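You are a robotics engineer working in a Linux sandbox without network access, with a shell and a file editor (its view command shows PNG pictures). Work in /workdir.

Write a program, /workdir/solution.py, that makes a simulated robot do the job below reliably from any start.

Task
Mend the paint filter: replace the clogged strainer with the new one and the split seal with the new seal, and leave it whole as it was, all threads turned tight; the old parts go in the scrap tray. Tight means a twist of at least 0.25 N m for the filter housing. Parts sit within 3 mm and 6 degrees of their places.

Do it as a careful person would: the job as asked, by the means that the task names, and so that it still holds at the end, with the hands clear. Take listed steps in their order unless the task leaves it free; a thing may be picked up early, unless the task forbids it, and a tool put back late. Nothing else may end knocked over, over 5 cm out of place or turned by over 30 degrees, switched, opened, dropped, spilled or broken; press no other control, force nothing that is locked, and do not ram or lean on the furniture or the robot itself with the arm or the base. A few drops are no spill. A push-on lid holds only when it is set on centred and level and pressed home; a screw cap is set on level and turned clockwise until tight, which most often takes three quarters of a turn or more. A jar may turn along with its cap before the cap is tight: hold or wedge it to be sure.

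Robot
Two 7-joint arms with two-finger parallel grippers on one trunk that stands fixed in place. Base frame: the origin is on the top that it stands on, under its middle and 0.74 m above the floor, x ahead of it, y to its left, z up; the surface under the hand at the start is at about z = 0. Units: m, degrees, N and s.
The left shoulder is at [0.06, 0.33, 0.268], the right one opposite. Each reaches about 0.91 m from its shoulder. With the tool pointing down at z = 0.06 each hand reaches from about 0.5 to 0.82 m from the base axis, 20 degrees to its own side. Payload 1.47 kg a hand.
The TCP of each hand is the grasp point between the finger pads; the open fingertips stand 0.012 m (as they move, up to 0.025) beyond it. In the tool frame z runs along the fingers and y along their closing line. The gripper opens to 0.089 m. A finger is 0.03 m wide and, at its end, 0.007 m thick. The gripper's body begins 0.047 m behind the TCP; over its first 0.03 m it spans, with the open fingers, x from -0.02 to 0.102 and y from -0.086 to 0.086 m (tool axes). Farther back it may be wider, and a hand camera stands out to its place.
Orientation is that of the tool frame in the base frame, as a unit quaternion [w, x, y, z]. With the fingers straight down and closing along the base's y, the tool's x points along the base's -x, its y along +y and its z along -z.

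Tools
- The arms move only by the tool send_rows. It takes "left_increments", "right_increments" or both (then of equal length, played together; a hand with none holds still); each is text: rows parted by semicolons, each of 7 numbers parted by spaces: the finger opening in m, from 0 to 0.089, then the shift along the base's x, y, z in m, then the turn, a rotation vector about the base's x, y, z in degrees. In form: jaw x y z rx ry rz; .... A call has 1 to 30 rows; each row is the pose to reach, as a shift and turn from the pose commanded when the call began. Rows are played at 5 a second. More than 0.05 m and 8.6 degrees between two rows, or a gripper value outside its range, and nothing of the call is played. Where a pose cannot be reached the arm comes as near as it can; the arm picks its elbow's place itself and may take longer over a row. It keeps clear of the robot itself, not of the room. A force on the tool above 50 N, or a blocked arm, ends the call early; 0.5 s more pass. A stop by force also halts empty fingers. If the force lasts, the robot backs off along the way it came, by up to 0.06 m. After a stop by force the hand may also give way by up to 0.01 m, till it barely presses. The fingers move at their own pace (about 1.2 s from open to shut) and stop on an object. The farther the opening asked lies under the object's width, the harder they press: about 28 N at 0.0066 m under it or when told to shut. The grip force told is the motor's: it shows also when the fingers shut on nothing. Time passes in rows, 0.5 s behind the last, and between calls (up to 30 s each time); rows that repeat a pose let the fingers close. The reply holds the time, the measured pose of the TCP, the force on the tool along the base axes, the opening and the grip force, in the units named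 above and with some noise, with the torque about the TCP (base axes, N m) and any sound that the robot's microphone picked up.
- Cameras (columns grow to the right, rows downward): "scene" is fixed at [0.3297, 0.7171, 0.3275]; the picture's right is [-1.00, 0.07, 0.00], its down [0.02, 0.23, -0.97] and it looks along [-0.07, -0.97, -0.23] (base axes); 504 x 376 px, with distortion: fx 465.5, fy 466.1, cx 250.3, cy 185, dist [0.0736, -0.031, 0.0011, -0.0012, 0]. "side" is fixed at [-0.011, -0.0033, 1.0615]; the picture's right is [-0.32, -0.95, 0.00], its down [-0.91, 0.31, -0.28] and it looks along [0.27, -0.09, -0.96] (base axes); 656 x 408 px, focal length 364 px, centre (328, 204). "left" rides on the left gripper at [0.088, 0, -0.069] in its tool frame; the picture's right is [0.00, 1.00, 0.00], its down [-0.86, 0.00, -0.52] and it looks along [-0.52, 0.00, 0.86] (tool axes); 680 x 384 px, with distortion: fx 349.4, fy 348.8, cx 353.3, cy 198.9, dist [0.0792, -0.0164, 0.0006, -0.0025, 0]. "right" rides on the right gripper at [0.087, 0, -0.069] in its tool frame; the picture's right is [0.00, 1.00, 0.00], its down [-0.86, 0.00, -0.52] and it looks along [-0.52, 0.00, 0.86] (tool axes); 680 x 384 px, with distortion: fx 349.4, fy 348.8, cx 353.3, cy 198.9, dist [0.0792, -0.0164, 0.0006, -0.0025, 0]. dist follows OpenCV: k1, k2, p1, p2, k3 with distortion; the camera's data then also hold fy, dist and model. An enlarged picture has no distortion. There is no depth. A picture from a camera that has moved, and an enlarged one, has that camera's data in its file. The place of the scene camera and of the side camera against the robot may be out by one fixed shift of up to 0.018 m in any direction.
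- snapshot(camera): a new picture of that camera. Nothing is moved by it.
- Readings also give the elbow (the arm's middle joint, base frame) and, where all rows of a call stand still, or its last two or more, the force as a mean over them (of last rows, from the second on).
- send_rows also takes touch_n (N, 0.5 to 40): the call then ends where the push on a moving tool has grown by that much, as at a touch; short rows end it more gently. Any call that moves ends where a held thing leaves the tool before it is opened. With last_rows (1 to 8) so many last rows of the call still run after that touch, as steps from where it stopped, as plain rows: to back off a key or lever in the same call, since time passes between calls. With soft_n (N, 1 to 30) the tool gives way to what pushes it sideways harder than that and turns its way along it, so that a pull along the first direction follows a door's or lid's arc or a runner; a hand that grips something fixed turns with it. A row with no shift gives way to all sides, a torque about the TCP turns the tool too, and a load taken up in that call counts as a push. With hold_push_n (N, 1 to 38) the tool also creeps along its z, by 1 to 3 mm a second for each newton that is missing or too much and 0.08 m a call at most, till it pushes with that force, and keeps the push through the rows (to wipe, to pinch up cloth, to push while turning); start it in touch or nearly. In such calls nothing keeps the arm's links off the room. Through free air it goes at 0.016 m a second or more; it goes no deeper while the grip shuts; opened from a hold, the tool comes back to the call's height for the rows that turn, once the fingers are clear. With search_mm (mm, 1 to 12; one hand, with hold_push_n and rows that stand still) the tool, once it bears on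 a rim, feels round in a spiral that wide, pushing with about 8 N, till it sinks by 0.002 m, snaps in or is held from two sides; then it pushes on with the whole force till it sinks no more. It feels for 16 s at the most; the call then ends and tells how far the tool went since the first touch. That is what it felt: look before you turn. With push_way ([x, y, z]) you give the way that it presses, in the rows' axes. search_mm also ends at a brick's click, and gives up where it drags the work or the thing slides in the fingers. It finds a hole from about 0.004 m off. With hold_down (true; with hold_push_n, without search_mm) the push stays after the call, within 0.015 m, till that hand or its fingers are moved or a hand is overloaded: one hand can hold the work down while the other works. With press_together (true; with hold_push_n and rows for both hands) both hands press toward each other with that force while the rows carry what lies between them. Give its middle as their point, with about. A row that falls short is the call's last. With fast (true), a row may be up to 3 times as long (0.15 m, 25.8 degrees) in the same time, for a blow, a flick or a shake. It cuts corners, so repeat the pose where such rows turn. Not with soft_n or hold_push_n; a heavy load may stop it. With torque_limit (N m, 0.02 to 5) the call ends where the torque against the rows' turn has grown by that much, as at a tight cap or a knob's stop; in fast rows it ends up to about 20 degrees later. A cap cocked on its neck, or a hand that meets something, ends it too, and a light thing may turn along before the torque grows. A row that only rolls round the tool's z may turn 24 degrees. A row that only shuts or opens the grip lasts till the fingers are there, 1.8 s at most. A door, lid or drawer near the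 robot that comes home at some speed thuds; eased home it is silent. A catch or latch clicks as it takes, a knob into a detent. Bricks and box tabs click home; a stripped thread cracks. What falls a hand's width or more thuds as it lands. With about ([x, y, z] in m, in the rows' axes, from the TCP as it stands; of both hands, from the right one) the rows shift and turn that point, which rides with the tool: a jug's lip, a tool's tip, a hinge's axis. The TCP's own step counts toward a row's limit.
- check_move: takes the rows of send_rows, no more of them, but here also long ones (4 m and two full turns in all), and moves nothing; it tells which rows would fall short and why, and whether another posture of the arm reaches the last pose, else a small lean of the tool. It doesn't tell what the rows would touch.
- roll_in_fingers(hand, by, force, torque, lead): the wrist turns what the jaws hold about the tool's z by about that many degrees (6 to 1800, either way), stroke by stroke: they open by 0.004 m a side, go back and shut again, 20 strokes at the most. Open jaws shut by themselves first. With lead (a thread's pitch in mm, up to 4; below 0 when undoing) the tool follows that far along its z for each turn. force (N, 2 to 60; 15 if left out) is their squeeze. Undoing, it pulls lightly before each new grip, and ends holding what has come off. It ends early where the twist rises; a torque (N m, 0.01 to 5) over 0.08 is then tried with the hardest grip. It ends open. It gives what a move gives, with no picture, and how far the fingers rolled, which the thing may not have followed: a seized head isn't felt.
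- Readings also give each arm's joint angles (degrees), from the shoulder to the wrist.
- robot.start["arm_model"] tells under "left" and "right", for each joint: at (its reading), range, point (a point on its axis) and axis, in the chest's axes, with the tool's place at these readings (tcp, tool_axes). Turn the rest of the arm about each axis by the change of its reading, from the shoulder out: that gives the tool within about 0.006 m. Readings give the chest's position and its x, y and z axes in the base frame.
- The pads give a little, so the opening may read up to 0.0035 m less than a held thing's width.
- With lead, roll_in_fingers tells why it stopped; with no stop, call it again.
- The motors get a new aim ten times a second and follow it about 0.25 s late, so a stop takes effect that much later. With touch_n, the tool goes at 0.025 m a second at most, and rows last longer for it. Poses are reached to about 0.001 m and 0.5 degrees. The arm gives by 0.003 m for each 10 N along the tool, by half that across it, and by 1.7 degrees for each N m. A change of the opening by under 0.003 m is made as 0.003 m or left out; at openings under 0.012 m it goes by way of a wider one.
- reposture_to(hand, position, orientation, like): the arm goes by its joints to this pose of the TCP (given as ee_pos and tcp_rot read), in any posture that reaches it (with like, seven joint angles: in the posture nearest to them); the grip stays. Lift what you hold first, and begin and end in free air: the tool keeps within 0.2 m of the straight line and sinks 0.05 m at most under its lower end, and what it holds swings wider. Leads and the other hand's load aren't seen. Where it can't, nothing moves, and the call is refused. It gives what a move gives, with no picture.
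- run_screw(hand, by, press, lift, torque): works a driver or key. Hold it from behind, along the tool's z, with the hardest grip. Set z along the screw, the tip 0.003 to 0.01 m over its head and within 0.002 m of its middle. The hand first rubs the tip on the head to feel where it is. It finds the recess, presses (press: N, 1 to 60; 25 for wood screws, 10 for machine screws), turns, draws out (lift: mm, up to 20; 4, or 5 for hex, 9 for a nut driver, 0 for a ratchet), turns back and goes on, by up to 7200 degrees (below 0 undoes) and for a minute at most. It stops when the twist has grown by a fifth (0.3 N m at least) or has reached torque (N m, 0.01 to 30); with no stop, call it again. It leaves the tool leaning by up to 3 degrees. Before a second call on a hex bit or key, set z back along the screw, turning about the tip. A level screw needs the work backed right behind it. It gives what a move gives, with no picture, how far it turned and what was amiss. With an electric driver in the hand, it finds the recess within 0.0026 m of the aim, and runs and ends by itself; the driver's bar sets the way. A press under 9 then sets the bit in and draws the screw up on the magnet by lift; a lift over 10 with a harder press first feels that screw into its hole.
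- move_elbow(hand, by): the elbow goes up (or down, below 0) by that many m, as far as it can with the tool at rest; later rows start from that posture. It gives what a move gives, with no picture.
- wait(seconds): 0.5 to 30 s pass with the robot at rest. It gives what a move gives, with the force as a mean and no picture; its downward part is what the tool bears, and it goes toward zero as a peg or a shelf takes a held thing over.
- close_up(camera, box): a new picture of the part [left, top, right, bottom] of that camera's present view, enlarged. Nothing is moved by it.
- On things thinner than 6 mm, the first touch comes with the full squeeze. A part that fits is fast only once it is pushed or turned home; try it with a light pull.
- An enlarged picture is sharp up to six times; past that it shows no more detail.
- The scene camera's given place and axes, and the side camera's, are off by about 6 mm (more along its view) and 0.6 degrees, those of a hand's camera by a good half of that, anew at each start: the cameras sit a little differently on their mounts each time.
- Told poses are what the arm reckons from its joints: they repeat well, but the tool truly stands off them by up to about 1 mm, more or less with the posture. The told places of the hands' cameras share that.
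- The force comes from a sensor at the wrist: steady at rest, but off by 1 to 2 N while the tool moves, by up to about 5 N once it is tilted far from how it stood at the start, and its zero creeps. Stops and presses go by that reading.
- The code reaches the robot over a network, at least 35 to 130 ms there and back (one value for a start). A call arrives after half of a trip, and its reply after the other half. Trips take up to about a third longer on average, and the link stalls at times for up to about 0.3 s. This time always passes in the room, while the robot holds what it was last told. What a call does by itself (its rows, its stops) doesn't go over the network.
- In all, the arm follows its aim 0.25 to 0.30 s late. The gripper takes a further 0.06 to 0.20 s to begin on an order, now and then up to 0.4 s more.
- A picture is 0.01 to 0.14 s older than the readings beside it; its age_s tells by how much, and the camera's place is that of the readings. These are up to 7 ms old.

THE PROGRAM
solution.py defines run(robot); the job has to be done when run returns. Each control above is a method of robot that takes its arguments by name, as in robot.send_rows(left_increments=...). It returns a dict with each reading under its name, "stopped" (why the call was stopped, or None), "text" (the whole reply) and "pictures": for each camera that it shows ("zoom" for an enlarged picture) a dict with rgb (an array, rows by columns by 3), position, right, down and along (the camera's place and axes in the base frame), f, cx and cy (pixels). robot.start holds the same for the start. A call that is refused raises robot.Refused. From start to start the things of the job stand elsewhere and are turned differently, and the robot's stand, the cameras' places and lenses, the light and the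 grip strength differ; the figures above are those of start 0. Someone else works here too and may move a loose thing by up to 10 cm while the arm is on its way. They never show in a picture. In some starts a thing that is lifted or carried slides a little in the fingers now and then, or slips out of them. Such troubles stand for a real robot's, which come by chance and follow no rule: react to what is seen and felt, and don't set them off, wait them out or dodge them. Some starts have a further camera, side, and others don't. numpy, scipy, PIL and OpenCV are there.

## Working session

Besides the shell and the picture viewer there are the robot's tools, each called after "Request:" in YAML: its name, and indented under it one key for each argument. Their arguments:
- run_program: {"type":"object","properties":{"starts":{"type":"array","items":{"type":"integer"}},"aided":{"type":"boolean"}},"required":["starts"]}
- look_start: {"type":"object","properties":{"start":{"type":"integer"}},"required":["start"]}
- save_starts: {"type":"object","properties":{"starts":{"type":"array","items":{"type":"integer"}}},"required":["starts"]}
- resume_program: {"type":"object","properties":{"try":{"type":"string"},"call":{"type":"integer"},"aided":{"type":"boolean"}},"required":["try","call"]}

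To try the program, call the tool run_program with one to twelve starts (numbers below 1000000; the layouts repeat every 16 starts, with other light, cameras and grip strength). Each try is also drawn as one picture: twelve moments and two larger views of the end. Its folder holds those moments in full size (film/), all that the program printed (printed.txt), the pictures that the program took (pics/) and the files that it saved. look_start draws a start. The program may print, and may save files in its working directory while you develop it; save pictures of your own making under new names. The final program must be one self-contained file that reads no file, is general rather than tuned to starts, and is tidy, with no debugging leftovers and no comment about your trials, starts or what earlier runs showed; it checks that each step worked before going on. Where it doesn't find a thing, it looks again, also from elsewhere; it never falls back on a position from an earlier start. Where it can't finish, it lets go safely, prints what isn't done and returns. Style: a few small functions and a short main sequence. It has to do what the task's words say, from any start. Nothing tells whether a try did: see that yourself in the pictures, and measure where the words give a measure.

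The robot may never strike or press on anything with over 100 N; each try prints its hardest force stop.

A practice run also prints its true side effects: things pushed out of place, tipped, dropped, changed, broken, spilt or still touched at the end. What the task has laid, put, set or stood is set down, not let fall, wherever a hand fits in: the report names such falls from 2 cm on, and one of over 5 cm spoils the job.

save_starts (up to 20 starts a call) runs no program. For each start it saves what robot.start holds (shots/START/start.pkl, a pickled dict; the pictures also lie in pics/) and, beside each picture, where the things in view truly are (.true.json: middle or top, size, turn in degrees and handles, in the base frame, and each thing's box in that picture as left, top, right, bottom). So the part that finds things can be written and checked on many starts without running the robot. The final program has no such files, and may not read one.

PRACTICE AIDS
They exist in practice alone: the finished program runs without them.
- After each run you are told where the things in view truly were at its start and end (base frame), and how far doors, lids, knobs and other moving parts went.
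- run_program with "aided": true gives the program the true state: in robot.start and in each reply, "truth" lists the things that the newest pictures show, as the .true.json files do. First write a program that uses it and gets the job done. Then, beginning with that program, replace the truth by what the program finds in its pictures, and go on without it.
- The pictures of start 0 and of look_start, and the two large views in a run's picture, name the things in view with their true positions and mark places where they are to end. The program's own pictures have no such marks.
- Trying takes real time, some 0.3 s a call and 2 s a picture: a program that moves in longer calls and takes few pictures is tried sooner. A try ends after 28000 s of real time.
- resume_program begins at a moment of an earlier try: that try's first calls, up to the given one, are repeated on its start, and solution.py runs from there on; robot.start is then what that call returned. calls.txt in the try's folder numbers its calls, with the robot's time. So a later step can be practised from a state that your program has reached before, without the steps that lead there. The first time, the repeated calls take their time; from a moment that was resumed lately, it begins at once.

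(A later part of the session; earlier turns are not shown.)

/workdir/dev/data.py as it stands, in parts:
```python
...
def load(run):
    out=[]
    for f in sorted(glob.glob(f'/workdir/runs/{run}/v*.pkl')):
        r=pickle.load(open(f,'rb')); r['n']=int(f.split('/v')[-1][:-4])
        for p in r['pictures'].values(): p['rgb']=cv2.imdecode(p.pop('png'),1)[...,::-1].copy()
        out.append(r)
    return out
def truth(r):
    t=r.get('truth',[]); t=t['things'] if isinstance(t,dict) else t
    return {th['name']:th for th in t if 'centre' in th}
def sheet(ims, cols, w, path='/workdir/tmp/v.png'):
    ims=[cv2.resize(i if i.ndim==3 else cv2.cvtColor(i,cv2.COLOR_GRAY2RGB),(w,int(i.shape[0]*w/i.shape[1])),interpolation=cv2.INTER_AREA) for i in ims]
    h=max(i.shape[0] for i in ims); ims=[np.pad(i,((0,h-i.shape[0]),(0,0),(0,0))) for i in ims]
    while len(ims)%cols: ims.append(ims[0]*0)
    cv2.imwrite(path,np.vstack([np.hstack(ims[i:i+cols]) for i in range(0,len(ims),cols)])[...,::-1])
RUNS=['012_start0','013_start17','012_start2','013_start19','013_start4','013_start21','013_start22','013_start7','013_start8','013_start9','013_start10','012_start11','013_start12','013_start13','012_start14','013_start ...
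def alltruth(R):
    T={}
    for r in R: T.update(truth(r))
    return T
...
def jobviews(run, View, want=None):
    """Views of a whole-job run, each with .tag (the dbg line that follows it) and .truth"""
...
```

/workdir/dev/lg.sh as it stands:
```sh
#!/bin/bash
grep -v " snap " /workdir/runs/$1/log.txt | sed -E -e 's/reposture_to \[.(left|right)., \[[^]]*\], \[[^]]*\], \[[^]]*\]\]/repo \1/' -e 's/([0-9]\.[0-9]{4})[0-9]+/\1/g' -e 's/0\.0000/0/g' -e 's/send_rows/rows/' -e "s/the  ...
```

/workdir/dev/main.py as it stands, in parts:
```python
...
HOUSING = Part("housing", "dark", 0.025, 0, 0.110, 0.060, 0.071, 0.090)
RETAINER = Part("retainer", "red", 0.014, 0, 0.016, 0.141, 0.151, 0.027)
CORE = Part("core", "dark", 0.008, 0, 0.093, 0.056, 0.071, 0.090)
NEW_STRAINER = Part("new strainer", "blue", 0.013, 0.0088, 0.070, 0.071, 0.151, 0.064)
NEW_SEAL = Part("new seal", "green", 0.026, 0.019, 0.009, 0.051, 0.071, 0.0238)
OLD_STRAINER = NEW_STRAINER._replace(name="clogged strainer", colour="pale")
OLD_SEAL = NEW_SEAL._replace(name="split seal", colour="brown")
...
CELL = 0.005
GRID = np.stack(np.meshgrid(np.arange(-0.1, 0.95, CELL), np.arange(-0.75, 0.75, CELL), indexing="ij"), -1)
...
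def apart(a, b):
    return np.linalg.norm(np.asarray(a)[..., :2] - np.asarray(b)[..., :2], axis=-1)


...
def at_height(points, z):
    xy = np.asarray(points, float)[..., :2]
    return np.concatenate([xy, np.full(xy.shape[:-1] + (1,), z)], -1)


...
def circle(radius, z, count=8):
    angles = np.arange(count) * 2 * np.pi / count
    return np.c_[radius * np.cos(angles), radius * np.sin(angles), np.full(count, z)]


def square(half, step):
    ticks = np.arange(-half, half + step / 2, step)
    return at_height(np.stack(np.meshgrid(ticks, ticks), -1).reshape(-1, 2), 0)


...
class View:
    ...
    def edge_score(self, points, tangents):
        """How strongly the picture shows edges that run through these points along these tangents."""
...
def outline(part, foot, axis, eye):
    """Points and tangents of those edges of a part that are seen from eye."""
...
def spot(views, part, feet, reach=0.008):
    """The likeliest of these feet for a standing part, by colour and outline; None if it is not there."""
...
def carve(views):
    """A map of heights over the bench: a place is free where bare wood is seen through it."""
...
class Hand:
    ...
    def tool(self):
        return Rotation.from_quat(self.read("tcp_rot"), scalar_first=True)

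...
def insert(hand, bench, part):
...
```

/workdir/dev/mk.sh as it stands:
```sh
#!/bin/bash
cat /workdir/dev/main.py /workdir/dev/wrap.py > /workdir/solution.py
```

```bash
cd /workdir; dev/lg.sh 015_start4 | grep -n -B12 -A8 "left the tool" | cut -c1-260; for r in 014_start0 014_start5 015_start{1,2,3,4,6,7,8,9,10,11,12,14}; do echo == $r; grep -E "^\.\. (lifted|carried|entry)" runs/$r/log.txt | sed -E 's/\.\. //; s/inhand//; s/ +/ /g; s/gap.*//' | awk '{printf "%s; ", $0} END {print ""}' | cut -c1-100 >/dev/null; done; cat runs/015_start4/printed.txt | tail -5; ls runs/015_start4 | head -20
```

```text
70-#79 t=234.7 repo left p=[0.3748, 0.093, 0.2297] F=[0.1, 0.0, 0.1] Tz=0.01 gap=0.0889 g=0.1 q=[38, -14, -1, 132, 0, 63, 20] 
71-#80 t=235.7 rows ['0.0440 0 -0.0002 0 -0.0338 -0.2266 0.1417 /2'] p=[0.3747, 0.0929, 0.2302] F=[0.1, 0.1, -0.5] Tz=0.0 gap=0.0437 g=0.0 q=[38, -15, -1, 132, 0, 62, 20] 
72-#81 t=238.9 rows ['0.0440 0.0001 -0.0001 -0.0582 0.0507 0.3399 0.1417 /13', 6] p=[0.3754, 0.0927, 0.172] F=[0.2, 0.2, 0.1] Tz=0.01 gap=0.0437 g=0.0 q=[38, -10, 0, 138, 0, 53, 20] 
73-#82 t=240.3 rows ['0.0440 -0.0005 0.0001 -0.0040 -0.0338 -0.2265 -0.4416 /4'] p=[0.3744, 0.0931, 0.1677] F=[0.2, 0.2, 0.2] Tz=0.0 gap=0.0437 g=0.1 q=[38, -10, 0, 138, 0, 51, 20] 
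74-#83 t=242.1 rows ['0 0 0 0 0 0 0 /3'] p=[0.3744, 0.093, 0.1677] F=[-0.1, 0.1, 0.4] Tz=0.01 gap=0.028 g=28.1 q=[38, -10, 0, 138, 0, 51, 20] 
75-.. grasp retainer off [-0.45  0.2  -0.3 ] F [-0.0571 -0.1914 -0.3002] T[0.375, 0.093, 0.152]t0
76-..   spot retainer [0.28 0.23] 0.0982
77-#86 t=246.6 rows ['0 0 0 0.1123 0.0507 0.3399 0.1417 /13'] p=[0.3747, 0.0924, 0.2804] F=[0.2, -0.2, -0.3] Tz=0.0 gap=0.028 g=27.4 q=[37, -16, 0, 125, 0, 72, 20] 
78-.. lifted retainer inhand [ 0.6  0.4 15.2] tilt 0 gap 0.028
79-..   twists retainer [(-40, 0.001), (-70, 0.001), (-80, 0.001)]
80-#89 t=249.9 repo left p=[0.2798, 0.2302, 0.28] F=[0.0, 0.0, 0.0] Tz=0.0 gap=0.028 g=27.3 q=[24, -49, 0, 147, 0, 81, -40] 
81-.. carried retainer inhand [ 0.4 -0.2 15.7] tilt 0 gap 0.028
82:#92 t=255.0 rows ['0 0.0003 -0.0003 -0.1386 0.1581 0.0358 0.1379 /28', 4] p=[0.2802, 0.2301, 0.1946] F=[0.1, 0.3, 0.5] Tz=0.0 gap=0.0 g=8.8 q=[24, -47, 0, 160, 0, 67, -40] heard: thud | stopped in row 18 (left hand): the held thing left the tool; the comman
83-.. touch retainer [2.000e-01 1.000e-01 1.676e+02]
84-#93 t=256.8 rows ['0.0400 0 0 0 0 0 0 /3'] p=[0.2803, 0.2301, 0.1948] F=[0.2, 0.0, 0.1] Tz=0.01 gap=0.0399 g=0.1 q=[24, -47, 0, 160, 0, 67, -40] 
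85-#94 t=258.0 rows ['0.0400 0 0 0.0152 0 -0 -0.3360 /3'] p=[0.2799, 0.2301, 0.2095] F=[-0.2, 0.2, 0.1] Tz=0.0 gap=0.0399 g=0.1 q=[24, -48, 0, 158, 0, 70, -40] 
86-#95 t=260.1 rows ['0.0890 0 0 0 0 0 0 /3'] p=[0.2799, 0.2301, 0.2094] F=[0.0, 0.3, -0.1] Tz=0.0 gap=0.0889 g=0.2 q=[24, -48, 0, 158, 0, 70, -40] 
87-.. released retainer [0.28 0.23 0.  ] T[0.023, 0.077, 0.011]t0?
88-#98 t=262.5 rows ['0.0890 0 0 0.0206 0.0358 -0.1581 0.1379 /3'] p=[0.2803, 0.2302, 0.2309] F=[-0.1, 0.0, -0.1] Tz=-0.01 gap=0.0889 g=0.0 q=[24, -48, 0, 155, 0, 73, -40] 
89-..   twists clogged strainer [(30, 0.027), (-150, 0.027), (50, 0.029)]
90-#99 t=264.7 repo left p=[0.375, 0.0922, 0.2301] F=[0.2, -0.3, -0.1] Tz=0.0 gap=0.0889 g=0.1 q=[35, -14, 2, 132, 1, 63, 30] 
== 014_start0
== 014_start5
== 015_start1
== 015_start2
== 015_start3
== 015_start4
== 015_start6
== 015_start7
== 015_start8
== 015_start9
== 015_start10
== 015_start11
== 015_start12
== 015_start14
Not done: the retainer could not be measured
calls.txt
film
film.png
log.txt
pics
printed.txt
solution.py
v000.pkl
v007.pkl
v010.pkl
v013.pkl
v016.pkl
v019.pkl
v022.pkl
v025.pkl
v028.pkl
v031.pkl
v034.pkl
v038.pkl
v041.pkl
```

```bash
cd /workdir; cat > /tmp/a.py <<'E'
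import re,glob,numpy as np
for run in sorted(glob.glob('/workdir/runs/01[45]_*')):
    out=[];prev=None
    for l in open(run+'/log.txt'):
        m=re.match(r'\.\. (lifted|carried|entry) (.*) inhand \[(.*)\] tilt (\S+) gap (\S+)',l)
        if m:
            v=np.array([float(x) for x in m[3].split()])
            out.append((m[2],m[1],v,m[4],m[5]))
    nom={'housing':33,'retainer':16,'core':42.5,'new seal':19.3,'split seal':19.3,'new strainer':29,'clogged strainer':29}
    s=[f"{n}/{t} {v} t{ti} {g[-1] if g.endswith('?') else ''}" for n,t,v,ti,g in out if (abs(v[0])>2 or abs(v[2]-nom[n])>2.5) and not g.endswith('?')]
    print(run[-12:],len(out),s)
E
python3 /tmp/a.py
```

```text
s/014_start0 25 ['housing/carried [ 1.  -0.3 35.9] t0 ']
s/014_start5 25 []
s/015_start1 25 ['clogged strainer/lifted [ 0.8  0.  40.5] t0 ', 'clogged strainer/carried [ 1.1  0.1 41.6] t2 ', 'new strainer/entry [ 2.3  0.6 28.7] t0 ']
/015_start10 25 ['housing/lifted [ 2.4 -0.3 35.3] t1 ']
/015_start11 22 ['core/entry [ 2.1 -0.3 41.8] t0 ']
/015_start12 25 ['housing/carried [12.7 -0.  32.8] t0 ', 'housing/carried [ 5.1 -0.5 32.8] t0 ', 'housing/entry [ 4.8  0.3 32.9] t0 ']
/015_start14 10 ['housing/lifted [ 0.3  0.6 37.9] t1 ', 'housing/carried [ 1.   0.8 38.2] t1 ']
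s/015_start2 10 []
s/015_start3 25 ['retainer/lifted [-2.1 -0.3 15.3] t0 ', 'retainer/carried [-2.2  0.2 15.5] t0 ']
s/015_start4 19 ['housing/carried [ 0.3  0.1 36.9] t2 ']
s/015_start6 22 []
s/015_start7 10 ['housing/carried [ 2.1 -0.4 34. ] t1 ']
s/015_start8 25 []
s/015_start9 25 []
```

```bash
cd /workdir; cat > /tmp/b.py <<'E'
import sys; sys.path.insert(0,'/workdir/dev')
from data import *
import main; from main import *
main.dbg=lambda *a:None
ims=[]
for run in ('015_start12',):
    V=jobviews(run,View,'grasp|carried|entry')
    for v in V:
        if v.tag.split()[0]=='carried' and False: continue
        im=v.rgb[:, 200:510].copy(); cv2.putText(im,v.tag[:24],(2,14),0,0.5,(255,0,0),1); ims.append(im)
sheet(ims,9,220)
print(len(ims))
E
python3 /tmp/b.py
```

```text
25
```

View /workdir/tmp/v.png

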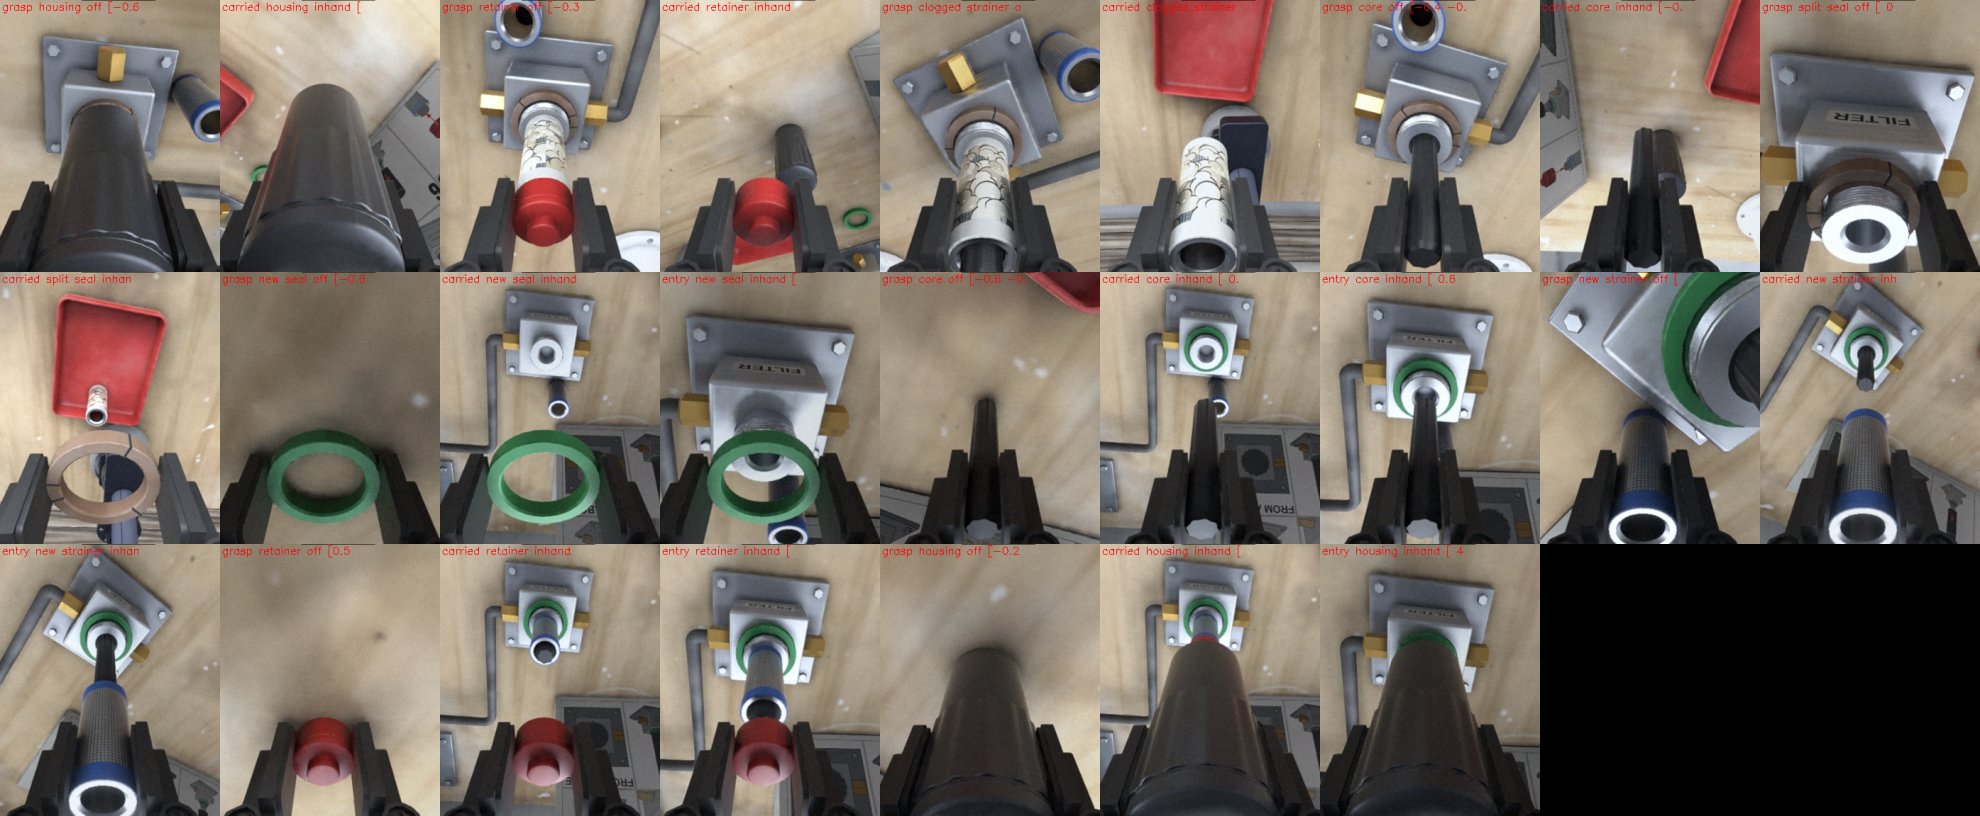

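```bash
cd /workdir; cat > /tmp/c.py <<'E'
import sys,time; sys.path.insert(0,'/workdir/dev')
from data import *
import main; from main import *
main.dbg=lambda *a:None
P={p.name:p for p in (HOUSING,RETAINER,CORE._replace(height=0.095),NEW_STRAINER,NEW_SEAL,OLD_STRAINER,OLD_SEAL)}
def inhand(view,part,tilts=(0,)):
    best=np.zeros(3); 
    def score(h):
        axis=view.tool.apply([np.sin(h[2]),0,-np.cos(h[2])])
        foot=view.tcp+view.tool.apply([h[0],0,part.grasp+h[1]])
        return view.edge_score(*outline(part,foot,axis,view.eye))
    g=[(x,z,t) for x in np.arange(-0.018,0.0181,0.001) for z in np.arange(-0.008,0.0201,0.001) for t in tilts]
    s=[score(h) for h in g]; h=np.array(g[int(np.argmax(s))])
    g=[h+(x,z,t) for x in np.arange(-0.001,0.0011,0.00025) for z in np.arange(-0.001,0.0011,0.00025) for t in ((0,) if len(tilts)==1 else np.radians([-0.5,0,0.5]))]
    s=[score(h) for h in g]
    return g[int(np.argmax(s))],max(s)
for run in sys.argv[1:]:
    for v in jobviews(run,View,'grasp|carried|entry'):
        name=[n for n in P if v.tag.split(' ',1)[1].startswith(n)][0]; part=P[name]
        if name not in v.truth: continue
        t=v.truth[name]; true=v.tool.inv().apply(t['centre']-v.tcp)*1000
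        h,s=inhand(v,part)
        print(run[-7:],v.tag.split()[0].ljust(8),name.ljust(17),np.round(h[:2]*1000,1),round(float(s),2),'true',np.round([true[0],true[2]-(part.grasp-t['size'][2]/2)*1000],1),t['tilt'])
E
time python3 /tmp/c.py 015_start12 015_start1
```

```text
start12 grasp    housing           [-4.  19.8] 0.16 true [-0.5  0.1] 0
start12 carried  housing           [12.5  2.8] 0.16 true [12.7 -0.2] 0
start12 grasp    retainer          [ 0.3 -2.5] 0.24 true [-0.2 -0.8] 0
start12 carried  retainer          [-0.2 -2.8] 0.17 true [ 0.  -0.7] 0
start12 grasp    clogged strainer  [-9.   4.8] 0.14 true [0.2 0. ] 0
start12 carried  clogged strainer  [-5.7  3. ] 0.2 true [-0.6 -0.5] 0
start12 grasp    core              [-6.5  3. ] 0.19 true [ 0. -1.] 0
start12 carried  core              [-1.2 -0.5] 0.21 true [-0.2 -0.4] 0
start12 grasp    split seal        [-16.7   2.5] 0.19 true [ 0.7 -0.8] 0
start12 carried  split seal        [-7.  11.2] 0.2 true [ 0.9 -0.8] 0
start12 grasp    new seal          [ 1.3 -2.8] 0.3 true [ 0.4 -0.2] 0
start12 carried  new seal          [-9.  11.5] 0.31 true [ 0.6 -0.1] 0
start12 entry    new seal          [ 0.8 -2.5] 0.31 true [ 0.1 -0.1] 0
start12 grasp    core              [ 1.  -5.2] 0.2 true [ 0.4 -0.6] 1
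start12 carried  core              [ 0.5 -4.8] 0.2 true [ 0.9 -0.1] 0
start12 entry    core              [-1.  20.5] 0.22 true [0.6 0.4] 1
start12 grasp    new strainer      [-5.5  2.5] 0.3 true [ 0.5 -0. ] 0
start12 carried  new strainer      [ 1.  -1.5] 0.28 true [0.6 0.2] 0
start12 entry    new strainer      [-5.2  2.3] 0.27 true [-0.2  0. ] 0
start12 grasp    retainer          [ 1.5 -2. ] 0.23 true [1.2 0.5] 0
start12 carried  retainer          [ 0.8 -2.3] 0.25 true [0.7 1. ] 1
start12 entry    retainer          [-3.5 20. ] 0.24 true [1.4 0.2] 0
start12 grasp    housing           [-3.  7.] 0.13 true [-0.5 -0.1] 0
start12 carried  housing           [2.3 6.2] 0.16 true [ 5.1 -0.2] 0
start12 entry    housing           [ 4.  19.2] 0.25 true [ 4.8 -0.1] 0
_start1 grasp    housing           [-4.  19.5] 0.21 true [0.2 0.4] 0
_start1 carried  housing           [-2.7  7. ] 0.21 true [-0.1  0.4] 1
_start1 grasp    retainer          [-5.7  5.5] 0.24 true [0.1 0.4] 0
_start1 carried  retainer          [-5.7  5. ] 0.3 true [ 0.1 -0. ] 1
_start1 grasp    clogged strainer  [-2.7  3. ] 0.21 true [ 0.2 -0.3] 0
_start1 carried  clogged strainer  [-7.5 21. ] 0.28 true [ 1.1 12.6] 2
_start1 grasp    core              [-12.5  11. ] 0.23 true [-0.2 -0.3] 0
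_start1 carried  core              [-4.7  1.8] 0.24 true [-0.1 -0.1] 0
_start1 grasp    split seal        [-4.7  4.5] 0.2 true [ 0.4 -0.6] 0
_start1 carried  split seal        [-12.2  18. ] 0.28 true [ 0.7 -0.4] 0
_start1 grasp    new seal          [-4.5  4. ] 0.35 true [ 0.  -0.3] 0
_start1 carried  new seal          [-12.7  17.8] 0.35 true [ 0.1 -0.3] 0
_start1 entry    new seal          [-11.2  16. ] 0.36 true [0.6 0. ] 1
_start1 grasp    core              [-11.  21.] 0.22 true [0.6 0.1] 0
_start1 carried  core              [-5.7  6.7] 0.23 true [0.7 0.8] 0
_start1 entry    core              [-3.7 21. ] 0.21 true [ 0.3 -0. ] 0
_start1 grasp    new strainer      [-8.7  9.5] 0.33 true [1.9 0.4] 1
_start1 carried  new strainer      [-8.5  9.3] 0.34 true [ 1.6 -0.1] 0
_start1 entry    new strainer      [-9.   9.5] 0.33 true [ 2.3 -0.3] 0
_start1 grasp    retainer          [-4.7  5.8] 0.24 true [1.3 0.8] 0
_start1 carried  retainer          [-5.   6.2] 0.3 true [1.  0.8] 0
_start1 entry    retainer          [-1.5 16.8] 0.27 true [0.8 0.5] 0
_start1 grasp    housing           [-5.2 11. ] 0.16 true [0.9 0.5] 0
_start1 carried  housing           [-4.5  8.5] 0.18 true [0.6 0. ] 0
_start1 entry    housing           [-4. 11.] 0.2 true [0.7 0.4] 0
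real	0m14.316s
user	0m14.307s
sys	0m0.204s
```

```bash
cd /workdir; cat > /tmp/d.py <<'E'
import sys,time; sys.path.insert(0,'/workdir/dev')
from data import *
import main; from main import *
log=[]
main.dbg=lambda *a:log.append(a)
P={p.name:p for p in (HOUSING,RETAINER,CORE,NEW_STRAINER,NEW_SEAL)}
res={n:[] for n in P}
for run in sorted(glob.glob('/workdir/runs/01[45]_*')):
    run=run.split('/')[-1]
    V=jobviews(run,View,'locate')
    for a,b in zip(V[::2],V[1::2]):
        name=[n for n in P if a.tag.split(' ',1)[1].startswith(n)][0]; part=P[name]
        if name not in b.truth: continue
        T=np.array(b.truth[name]['centre']); log.clear()
        spot([a,b],part,at_height(b.tcp,0)+square(0.13,0.004),0.016)
        tr=[(round(float(l[3]),2),round(float(l[4]),2),round(float(apart(l[2],T))*1000)) for l in log if apart(l[2],T)<0.025]
        fa=[(round(float(l[3]),2),round(float(l[4]),2)) for l in log if apart(l[2],T)>0.05 and l[4]>0.2]
        res[name].append((run[4:],tr,fa))
for n in res:
    print(n)
    for r in res[n]: print('  ',*r)
E
time python3 /tmp/d.py
```

```text
housing
   start0 [(0.67, 0.28, 10)] []
   start5 [(0.66, 0.33, 9)] []
   start1 [(0.68, 0.33, 10), (0.66, 0.31, 23)] []
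   start10 [(0.66, 0.32, 10), (0.54, 0.19, 23)] []
   start12 [(0.61, 0.31, 10)] []
   start12 [(0.6, 0.26, 23), (0.59, 0.29, 10)] []
   start3 [(0.7, 0.34, 1)] [(0.25, 0.24), (0.24, 0.23)]
   start8 [(0.64, 0.32, 12)] []
   start9 [(0.64, 0.3, 3)] []
retainer
   start0 [(0.87, 0.48, 2)] []
   start5 [(0.87, 0.52, 2)] []
   start1 [(0.87, 0.53, 3)] [(0.63, 0.25)]
   start10 [(0.87, 0.52, 2)] []
   start11 [(0.87, 0.48, 3)] [(0.49, 0.2)]
   start12 [(0.87, 0.52, 3)] []
   start3 [(0.87, 0.52, 3)] [(0.65, 0.24), (0.34, 0.24)]
   start6 [(0.87, 0.52, 3)] [(0.67, 0.23), (0.42, 0.23)]
   start8 [(0.87, 0.54, 4)] []
   start9 [(0.87, 0.48, 3)] [(0.57, 0.21), (0.41, 0.26)]
core
   start0 [(0.76, 0.38, 3)] []
   start5 [(0.76, 0.42, 3)] []
   start1 [(0.74, 0.42, 3)] []
   start10 [(0.76, 0.45, 3)] [(0.49, 0.35), (0.28, 0.23)]
   start11 [(0.72, 0.4, 4)] []
   start12 [(0.73, 0.4, 2)] [(0.45, 0.25)]
   start3 [(0.76, 0.4, 3)] [(0.38, 0.22)]
   start4 [(0.79, 0.35, 1)] []
   start6 [(0.76, 0.42, 3)] []
   start8 [(0.77, 0.45, 4)] [(0.46, 0.21), (0.46, 0.24)]
   start9 [(0.77, 0.36, 3)] []
new strainer
   start0 [(0.34, 0.39, 1)] []
   start5 [(0.34, 0.46, 4)] [(0.09, 0.22)]
   start1 [(0.52, 0.46, 2)] []
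   start10 [(0.31, 0.46, 3)] [(0.09, 0.24), (0.08, 0.22)]
   start11 [(0.35, 0.39, 5)] [(0.19, 0.21), (0.13, 0.23)]
   start12 [(0.28, 0.45, 4)] [(0.12, 0.25), (0.1, 0.24)]
   start3 [(0.35, 0.45, 6)] []
   start4 [(0.33, 0.41, 2)] [(0.09, 0.2)]
   start6 [(0.33, 0.45, 3)] [(0.1, 0.26)]
   start8 [(0.39, 0.46, 3)] []
   start9 [(0.31, 0.4, 2)] [(0.13, 0.2)]
new seal
   start0 [(0.87, 0.52, 4)] []
   start5 [(0.87, 0.55, 4)] []
   start1 [(0.87, 0.55, 0)] []
   start10 [(0.87, 0.57, 0)] []
   start11 [(0.87, 0.52, 2)] []
   start12 [(0.87, 0.54, 2)] []
   start14 [(0.87, 0.52, 3)] []
   start2 [(0.87, 0.55, 4)] []
   start3 [(0.87, 0.56, 2)] []
   start4 [(0.87, 0.51, 3)] []
   start6 [(0.87, 0.56, 2)] []
   start7 [(0.87, 0.55, 4)] []
   start8 [(0.87, 0.57, 4)] []
   start9 [(0.87, 0.52, 3)] []
real	0m19.194s
user	0m19.029s
sys	0m0.336s
```

```bash
cd /workdir; dev/lg.sh 015_start14 | grep -E "roll_in" | cut -c1-420; dev/lg.sh 015_start12 | grep -E "roll_in" | cut -c1-420; cat > /tmp/e.py <<'E'
import sys,time; sys.path.insert(0,'/workdir/dev')
from data import *
import main; from main import *
main.dbg=lambda *a:None
ims=[]
for run,lay in (('015_start14',14),('015_start6',6),('015_start8',8)):
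    V=jobviews(run,View,'locate new seal')[:2]
    S=jobviews(run,View,'survey')
    T=np.array(V[0].truth['new seal']['centre'])
    ims+= [V[0].rgb[:,148:532],V[1].rgb[:,148:532]]
    for g in (carve(S),carve(V),carve(S+V)):
        c=np.round((T[:2]-GRID[0,0])/CELL).astype(int); H=g[c[0]-24:c[0]+24,c[1]-24:c[1]+24]
        im=cv2.applyColorMap((np.clip(H/0.1,0,1)*255).astype(np.uint8),cv2.COLORMAP_JET)[...,::-1]
        im=cv2.resize(im,None,fx=8,fy=8,interpolation=cv2.INTER_NEAREST)[::-1,::-1].copy(); cv2.circle(im,(188,188),int(26/5*8),(255,255,255),1); ims.append(im)
sheet(ims,5,384)
E
python3 /tmp/e.py
```

```text
#60 t=144.2 roll_in_fingers ['left', -900, np.float64(-1.5), 30] p=[0.5198, 0.0496, 0.1528] F=[0.1, 0.3, -0.1] Tz=0.01 gap=0.074 g=0.1 q=[37, 17, -6, 108, 2, 55, 160] fingers rolled: -750.0 | strokes: 5
#61 t=218.9 roll_in_fingers ['left', -900, np.float64(-1.5), 30] p=[0.5189, 0.05, 0.1558] F=[0.1, 0.0, 0.3] Tz=0.01 gap=0.0728 g=0.1 q=[19, 17, 14, 109, -5, 54, 6] fingers rolled: -622.0 | strokes: 6
#62 t=288.6 roll_in_fingers ['left', -900, np.float64(-1.5), 30] p=[0.5173, 0.0502, 0.1589] F=[0.1, 0.0, 0.3] Tz=0.01 gap=0.0736 g=0.0 q=[36, 16, -5, 108, 1, 55, 162] fingers rolled: -880.0 | strokes: 6
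#63 t=320.9 roll_in_fingers ['left', -900, np.float64(-1.5), 30] p=[0.518, 0.0491, 0.1641] F=[-0.1, 0.3, -2.8] Tz=0.01 gap=0.0491 g=27.5 q=[35, 16, -4, 108, 1, 56, 153] fingers rolled: -350.0 | strokes: 3 | it has come off its thread and is still held
#60 t=148.3 roll_in_fingers ['left', -900, np.float64(-1.5), 30] p=[0.3001, -0.17, 0.1528] F=[0.1, 0.0, -0.4] Tz=0.0 gap=0.0748 g=0.1 q=[62, 20, 2, 103, -1, 56, 160] fingers rolled: -720.0 | strokes: 5
#61 t=195.5 roll_in_fingers ['left', -900, np.float64(-1.5), 30] p=[0.2993, -0.1688, 0.1577] F=[0.0, 0.0, -2.9] Tz=-0.01 gap=0.0484 g=27.3 q=[61, 20, 4, 104, -2, 57, 162] fingers rolled: -540.0 | strokes: 4 | it has come off its thread and is still held
#321 t=778.2 roll_in_fingers ['left', 900, np.float64(1.5), 30, 0.5] p=[0.3, -0.17, 0.1505] F=[0.4, -0.3, 0.9] Tz=0.0 gap=0.0728 g=0.1 q=[35, 24, 34, 104, -16, 57, -100] fingers rolled: 900.0 | strokes: 6
#322 t=804.4 roll_in_fingers ['left', 900, np.float64(1.5), 30, 0.5] p=[0.3001, -0.1698, 0.15] F=[0.3, 0.0, 0.9] Tz=0.0 gap=0.0724 g=0.0 q=[40, 23, 27, 103, -12, 57, -43] fingers rolled: 162.0 | strokes: 3 | the twist at the wrist rose to the torque asked for
```

View /workdir/tmp/v.png

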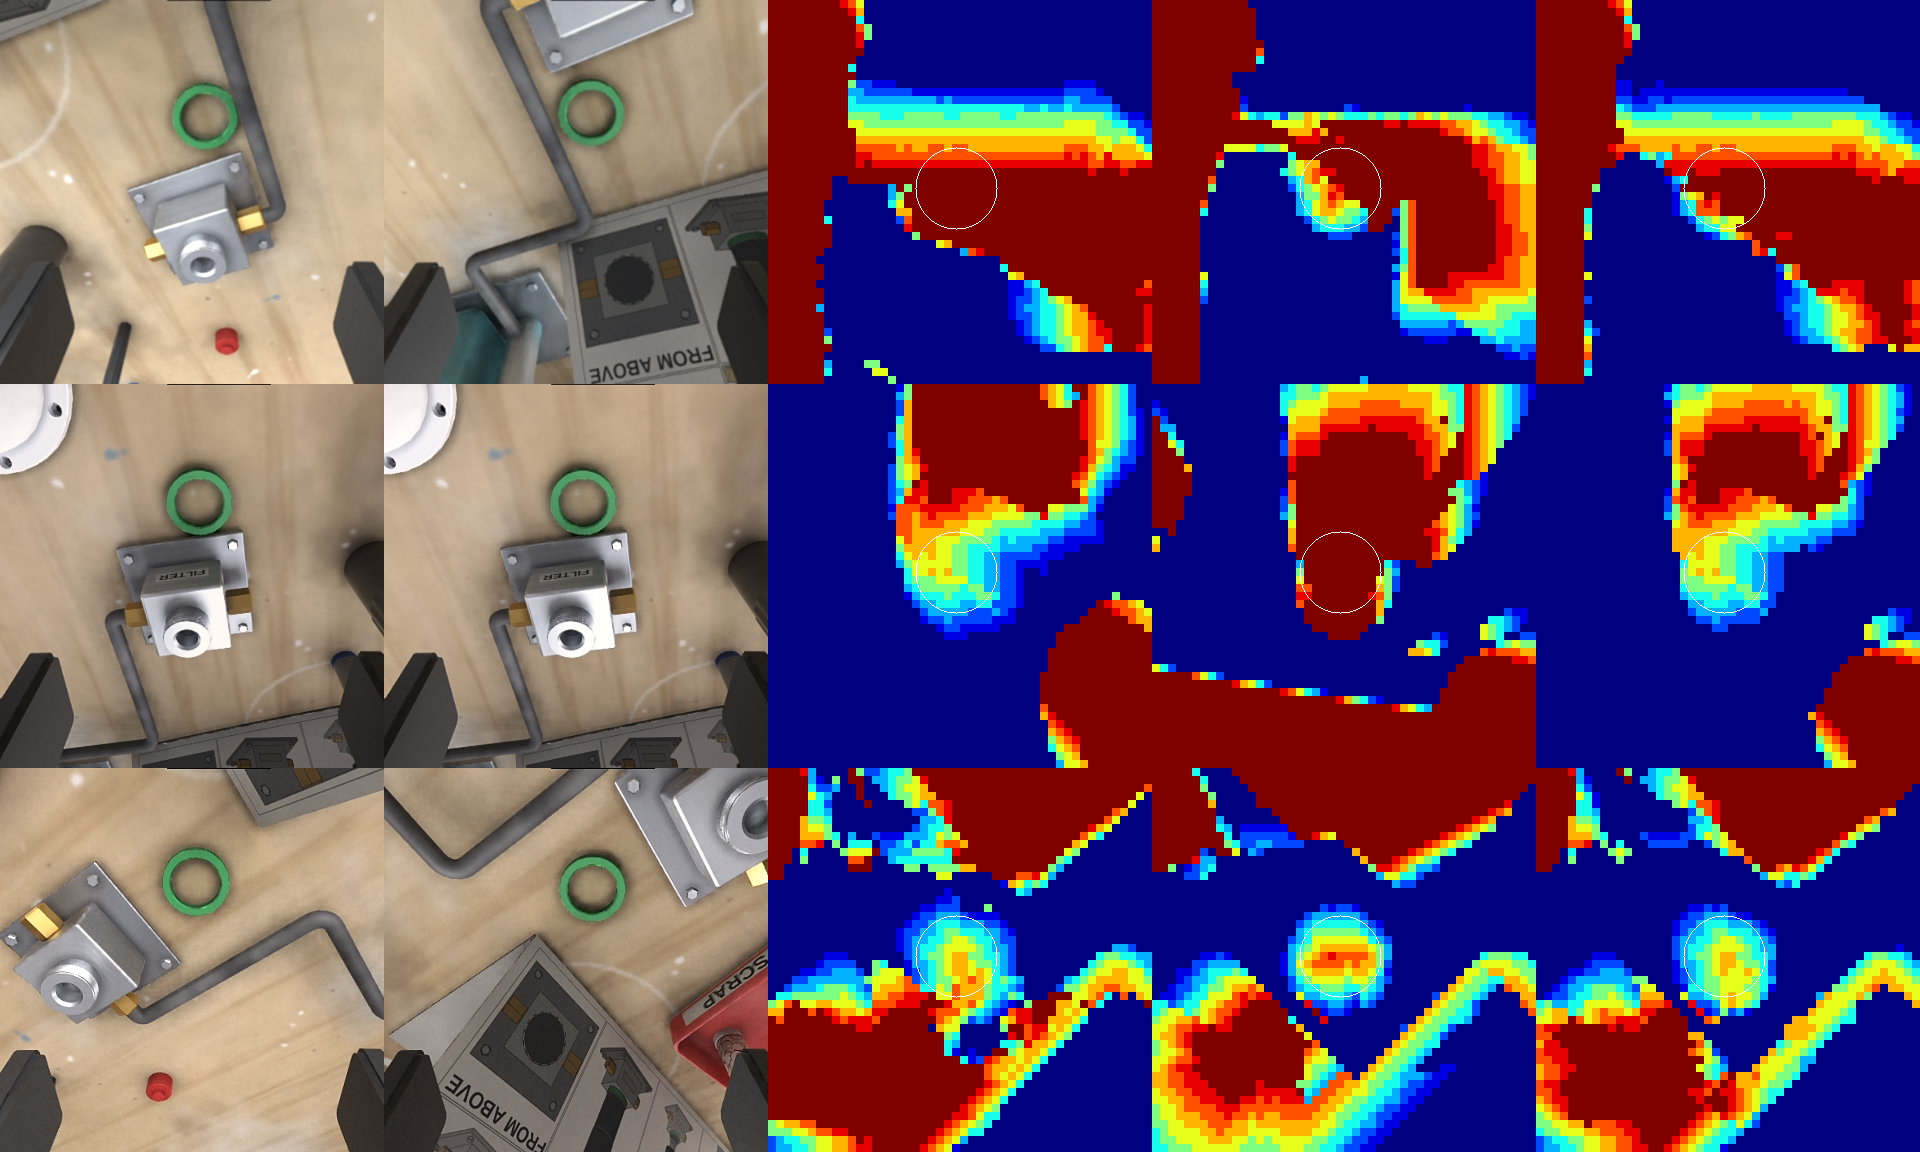

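```bash
cd /workdir; for r in runs/01[45]_*; do echo -n "${r#runs/} "; grep roll_in $r/log.txt | sed -E 's/.*p=\[[^,]*, [^,]*, ([^]]*)\].*rolled: ([-0-9.]*) \| strokes: ([0-9]*).*/\1:\2\/\3/' | tr '\n' ' '; echo; done
```

```text
014_start0 0.1532:-720.0/5 0.1557:-720.0/5 0.1601:-180.0/2 0.151:900.0/6 0.1492:249.0/6 
014_start5 0.1542:-900.0/6 0.1599:-400.0/3 0.1525:900.0/7 0.1522:167.0/4 
015_start1 0.1536:-801.0/6 0.1587:-360.0/3 0.1519:900.0/6 0.151:236.0/6 
015_start10 0.1535:-801.0/6 0.1563:-720.0/5 0.1607:-180.0/2 0.1504:900.0/6 0.1504:252.0/6 
015_start11 0.1534:-820.0/6 0.1594:-720.0/5 
015_start12 0.1528:-720.0/5 0.1577:-540.0/4 0.1505:900.0/6 0.15:162.0/3 
015_start14 0.1528:-750.0/5 0.1558:-622.0/6 0.1589:-880.0/6 0.1641:-350.0/3 
015_start2 0.153:-851.0/6 0.1583:-370.0/3 
015_start3 0.1535:-800.0/5 0.1593:-540.0/4 0.151:900.0/6 0.1506:209.0/3 
015_start4 0.1537:-751.0/6 0.1593:-540.0/4 
015_start6 0.1531:-790.0/5 0.1589:-720.0/5 
015_start7 0.1534:-750.0/5 0.1565:-720.0/5 0.1609:-180.0/2 
015_start8 0.1534:-741.0/6 0.1593:-550.0/4 0.1511:900.0/6 0.1505:177.0/4 
015_start9 0.1526:-781.0/6 0.1594:-720.0/5 0.1513:900.0/6 0.1526:323.0/6 
```

```bash
cd /workdir; grep -B12 "^.. locate new seal" runs/015_start6/log.txt | grep -v cand | cut -c1-520; grep -h REFUSED runs/01[45]*/log.txt | sed -E 's/.*REFUSED//' | sort | uniq -c; python3 - <<'E'
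import sys; sys.path.insert(0,'/workdir/dev')
from data import *
for i,run in enumerate(RUNS):
    R=load(run); T=alltruth(R)
    print(i,[(n[:8],T[n]['centre'][:2],round(float(np.hypot(T[n]['centre'][0]-0.06,T[n]['centre'][1]-0.33)),2),round(float(np.hypot(T[n]['centre'][0]-0.06,T[n]['centre'][1]+0.33)),2)) for n in ('filter housing','new seal','new strainer','scrap tray')])
E
```

```text
..   twists new seal [(-110, 0.077), (90, 0.096), (-160, 0.1)]
#167 t=434.5 reposture_to ['left', [0.16320000000000026, -0.19339999999999952, 0.21], [78.85249697525063, 12.958580937945834, 0.0, 103.8117555740177, -0.00011656505143655416, 63.23373437516156, -110.00097547840731], [0.0, 0.07711868948613756, 0.9970219193838923, 0.0]] p=[0.1628, -0.1938, 0.2099] F=[0.4, 0.8, -0.4] Tz=-0.02 gap=0.0887 g=0.0 q=[74, 13, 5, 104, -2, 63, -109] 
#168 reposture_to {'hand': 'left', 'position': [0.16320000000000026, -0.19339999999999952, 0.21], 'like': [78.85629217414456, 12.966228230494218, 0.0, 103.80149041708844, -9.199640717045644e-05, 63.23632600937478, 70.0028081306477], 'orientation': [0.0, -0.9970219193838923, 0.07711868948613762, 0.0]} REFUSED it found no way there; nothing moved
#170 snap left
#171 t=436.7 reposture_to ['left', [0.16320000000000026, -0.19339999999999952, 0.21], [78.85249697525063, 12.958580937945834, 0.0, 103.8117555740177, -0.00011656505143655416, 63.23373437516156, -110.00097547840731], [0.0, 0.07711868948613756, 0.9970219193838923, 0.0]] p=[0.1636, -0.1933, 0.2099] F=[0.5, 0.3, -0.2] Tz=0.0 gap=0.0887 g=0.1 q=[74, 13, 5, 104, -1, 63, -109] 
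#173 snap left
.. locate new seal guess [ 0.1632 -0.1934  0.    ] [ 0.1662 -0.1984  0.    ] [ 0.1662 -0.1984  0.    ] 0.5561 0.5557 T[0.166, -0.197, 0.005]t0
     10  it found no way there; nothing moved
0 [('filter h', [0.25, -0.22], 0.58, 0.22), ('new seal', [0.158, -0.12], 0.46, 0.23), ('new stra', [0.338, -0.218], 0.61, 0.3), ('scrap tr', [0.16, 0.12], 0.23, 0.46)]
1 [('filter h', [0.57, 0.05], 0.58, 0.64), ('new seal', [0.585, -0.059], 0.65, 0.59), ('new stra', [0.349, 0.003], 0.44, 0.44), ('scrap tr', [0.23, -0.04], 0.41, 0.34)]
2 [('filter h', [0.375, 0.092], 0.39, 0.53), ('new seal', [0.456, 0.297], 0.4, 0.74), ('new stra', [0.476, 0.183], 0.44, 0.66), ('scrap tr', [0.551, 0.396], 0.5, 0.88)]
3 [('filter h', [0.25, -0.22], 0.58, 0.22), ('new seal', [0.283, -0.075], 0.46, 0.34), ('new stra', [0.157, -0.093], 0.43, 0.26), ('scrap tr', [0.16, 0.12], 0.23, 0.46)]
4 [('filter h', [0.375, 0.092], 0.39, 0.53), ('new seal', [0.514, 0.173], 0.48, 0.68), ('new stra', [0.415, 0.195], 0.38, 0.63), ('scrap tr', [0.38, 0.379], 0.32, 0.78)]
5 [('filter h', [0.375, 0.092], 0.39, 0.53), ('new seal', [0.282, 0.211], 0.25, 0.58), ('new stra', [0.528, 0.148], 0.5, 0.67), ('scrap tr', [0.424, 0.398], 0.37, 0.81)]
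6 [('filter h', [0.25, -0.22], 0.58, 0.22), ('new seal', [0.166, -0.197], 0.54, 0.17), ('new stra', [0.362, -0.073], 0.5, 0.4), ('scrap tr', [0.16, 0.12], 0.23, 0.46)]
7 [('filter h', [0.375, 0.092], 0.39, 0.53), ('new seal', [0.37, 0.21], 0.33, 0.62), ('new stra', [0.466, 0.002], 0.52, 0.52), ('scrap tr', [0.551, 0.396], 0.5, 0.88)]
8 [('filter h', [0.375, 0.092], 0.39, 0.53), ('new seal', [0.45, 0.015], 0.5, 0.52), ('new stra', [0.423, 0.266], 0.37, 0.7), ('scrap tr', [0.541, 0.207], 0.5, 0.72)]
9 [('filter h', [0.52, 0.05], 0.54, 0.6), ('new seal', [0.409, 0.119], 0.41, 0.57), ('new stra', [0.451, 0.044], 0.48, 0.54), ('scrap tr', [0.18, -0.04], 0.39, 0.31)]
10 [('filter h', [0.25, -0.22], 0.58, 0.22), ('new seal', [0.219, -0.035], 0.4, 0.34), ('new stra', [0.319, -0.189], 0.58, 0.29), ('scrap tr', [0.16, 0.12], 0.23, 0.46)]
11 [('filter h', [0.403, -0.12], 0.57, 0.4), ('new seal', [0.382, 0.05], 0.43, 0.5), ('new stra', [0.376, -0.23], 0.64, 0.33), ('scrap tr', [0.214, -0.035], 0.4, 0.33)]
12 [('filter h', [0.3, -0.17], 0.55, 0.29), ('new seal', [0.33, -0.036], 0.45, 0.4), ('new stra', [0.37, -0.148], 0.57, 0.36), ('scrap tr', [0.154, 0.035], 0.31, 0.38)]
13 [('filter h', [0.57, 0.05], 0.58, 0.64), ('new seal', [0.374, 0.039], 0.43, 0.48), ('new stra', [0.607, -0.044], 0.66, 0.62), ('scrap tr', [0.385, -0.113], 0.55, 0.39)]
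14 [('filter h', [0.52, 0.05], 0.54, 0.6), ('new seal', [0.556, 0.144], 0.53, 0.69), ('new stra', [0.335, -0.177], 0.58, 0.31), ('scrap tr', [0.18, -0.04], 0.39, 0.31)]
15 [('filter h', [0.47, 0.05], 0.5, 0.56), ('new seal', [0.339, 0.068], 0.38, 0.49), ('new stra', [0.434, 0.14], 0.42, 0.6), ('scrap tr', [0.176, -0.072], 0.42, 0.28)]
```

```bash
cd /workdir; grep REFUSED runs/01[45]*/log.txt | sed -E "s/([0-9]\.[0-9]{2})[0-9]+/\1/g; s/'orientation.*//; s/runs.//; s/.log.txt//"; cat runs/015_start12/log.txt | sed -n 1,12p | cut -c1-250; python3 - <<'E'
import sys; sys.path.insert(0,'/workdir/dev')
from data import *
R=load(RUNS[0]); m=R[0]['arm_model']
for s in m: print(s,{k:np.round(v,3).tolist() for k,v in m[s].items() if k in('axis','point','range')})
E
```

```text
014_start0:#134 reposture_to {'hand': 'left', 'position': [-0.09, -0.19, 0.28], 'like': [105.78, 14.43, 0.0, 90.25, 0.00, 75.31, 139.97], 
014_start0:#135 reposture_to {'hand': 'left', 'position': [-0.09, -0.19, 0.28], 'like': [105.78, 14.43, 0.0, 90.24, 0.00, 75.31, 149.97], 
014_start0:#136 reposture_to {'hand': 'left', 'position': [-0.09, -0.19, 0.28], 'like': [105.78, 14.43, 0.0, 90.25, 0.00, 75.31, 129.97], 
014_start0:#137 reposture_to {'hand': 'left', 'position': [-0.09, -0.19, 0.28], 'like': [105.78, 14.44, 0.0, 90.24, 0.00, 75.31, 159.97], 
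014_start0:#138 reposture_to {'hand': 'left', 'position': [-0.09, -0.19, 0.28], 'like': [105.78, 14.42, 0.0, 90.26, 0.00, 75.31, 119.97], 
014_start0:#151 reposture_to {'hand': 'left', 'position': [0.24, -0.21, 0.23], 'like': [70.97, 21.68, 0.0, 88.27, 0.00, 70.04, 159.98], 
014_start0:#207 reposture_to {'hand': 'left', 'position': [-0.09, -0.19, 0.21], 'like': [105.76, 16.26, 0.0, 99.29, 0.00, 64.45, -50.03], 
014_start0:#208 reposture_to {'hand': 'left', 'position': [-0.09, -0.19, 0.21], 'like': [105.76, 16.26, 0.0, 99.28, 0.00, 64.45, -60.03], 
014_start0:#270 reposture_to {'hand': 'left', 'position': [0.04, -0.15, 0.21], 'like': [92.31, 4.91, 0.0, 114.15, 0.00, 60.93, 99.97], 
015_start6:#168 reposture_to {'hand': 'left', 'position': [0.16, -0.19, 0.21], 'like': [78.85, 12.96, 0.0, 103.80, -9.19e-05, 63.23, 70.00], 
#1 t=1.3 send_rows ['0.08900 0.00000 0.00000 0.03690 0.00000 0.00000 0.00000 /3'] p=[0.3189, 0.0267, 0.42] F=[0.5, 0.1, -0.2] Tz=0.0 gap=0.0888 g=0.1 q=[40, -13, 8, 99, 2, 94, -132] 
#2 t=3.1 reposture_to ['left', [0.36, 0.18, 0.42], [26.578275198648953, -24.51625727247781, 0.0, 108.95069774313176, 0.0017695162256165834, 95.5640232181464, -134.99253691382788], [0.0, -0.1601822430069671, 0.9870874576374967, 0.0]] p=[0.36, 0.1782, 
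#3 t=4.7 reposture_to ['right', [0.36, -0.18, 0.42], [26.543688128913583, -24.534603827037415, 0.0, 108.96064517537157, -0.001840035682298782, 95.5770390271622, -135.02495361826772], [-0.0, -0.16018224300696732, -0.9870874576374967, 0.0]] p=[0.36, -0
#4 t=6.6 reposture_to ['left', [0.36, 0.18, 0.42], [26.58055249338568, -24.51708904440426, 0.0, 108.95134515482641, 0.0017691526078788076, 95.56420859928176, -149.99025964991355], [0.0, -0.02997109447899457, 0.9995507658422014, 0.0]] p=[0.36, 0.1801,
#6 snap left
#7 t=10.2 reposture_to ['left', [0.36, 0.18, 0.42], [26.569546140645457, -24.519425776356808, 0.0, 108.95316567935667, 0.0017681304601013198, 95.56471987272229, -75.00126608975499], [0.0, -0.6322656204979542, 0.7747516925675845, 0.0]] p=[0.3601, 0.18
#9 snap left
#10 t=13.8 reposture_to ['left', [0.36, 0.18, 0.42], [26.56880061343681, -24.531435611302793, 0.0, 108.96251538568579, 0.0017628782489926148, 95.56737966741939, -0.002012063233963824], [0.0, -0.9732489894677302, 0.22975292054736127, 0.0]] p=[0.3603, 
#12 snap left
#13 t=17.3 reposture_to ['left', [0.36, 0.18, 0.42], [26.579424246114044, -24.535315824967636, 0.0, 108.9655345623577, 0.0017611814526917158, 95.56824546696359, 75.00861142548855], [-0.0, -0.9119950529606315, -0.41020119865175303, 0.0]] p=[0.36, 0.18
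#15 snap left
#16 t=20.9 reposture_to ['left', [0.36, 0.18, 0.42], [26.58566641784906, -24.52531362583164, 0.0, 108.95774798529474, 0.0017655562597288735, 95.5660326429554, 150.01485396922035], [-0.0, -0.47381965372306756, -0.8806219028310347, 0.0]] p=[0.3602, 0.1
left {'range': [[-175.0, 175.0], [-116.0, 118.0], [-175.0, 175.0], [-3.0, 181.0], [-175.0, 175.0], [-95.0, 178.0], [-175.0, 175.0]], 'point': [[0.06, 0.33, 0.0], [0.06, 0.33, 0.0], [0.079, 0.31, 0.292], [0.112, 0.27, 0.287], [0.338, 0.003, 0.308], [0.338, 0.003, 0.308], [0.387, -0.056, 0.211]], 'axis': [[0.0, 0.0, -1.0], [0.726, 0.688, 0.0], [-0.064, 0.067, -0.996], [0.764, 0.645, -0.005], [-0.636, 0.755, 0.162], [0.765, 0.644, 0.0], [-0.0, -0.0, 1.0]]}
right {'range': [[-175.0, 175.0], [-116.0, 118.0], [-175.0, 175.0], [-3.0, 181.0], [-175.0, 175.0], [-95.0, 178.0], [-175.0, 175.0]], 'point': [[0.06, -0.33, 0.0], [0.06, -0.33, 0.0], [0.032, -0.246, 0.28], [0.076, -0.272, 0.292], [0.372, -0.457, 0.329], [0.372, -0.457, 0.329], [0.435, -0.5, 0.232]], 'axis': [[0.0, 0.0, 1.0], [0.947, 0.32, 0.0], [-0.096, 0.285, 0.954], [0.535, 0.822, -0.192], [0.821, -0.56, -0.111], [0.564, 0.826, -0.001], [0.0, -0.001, -1.0]]}
```

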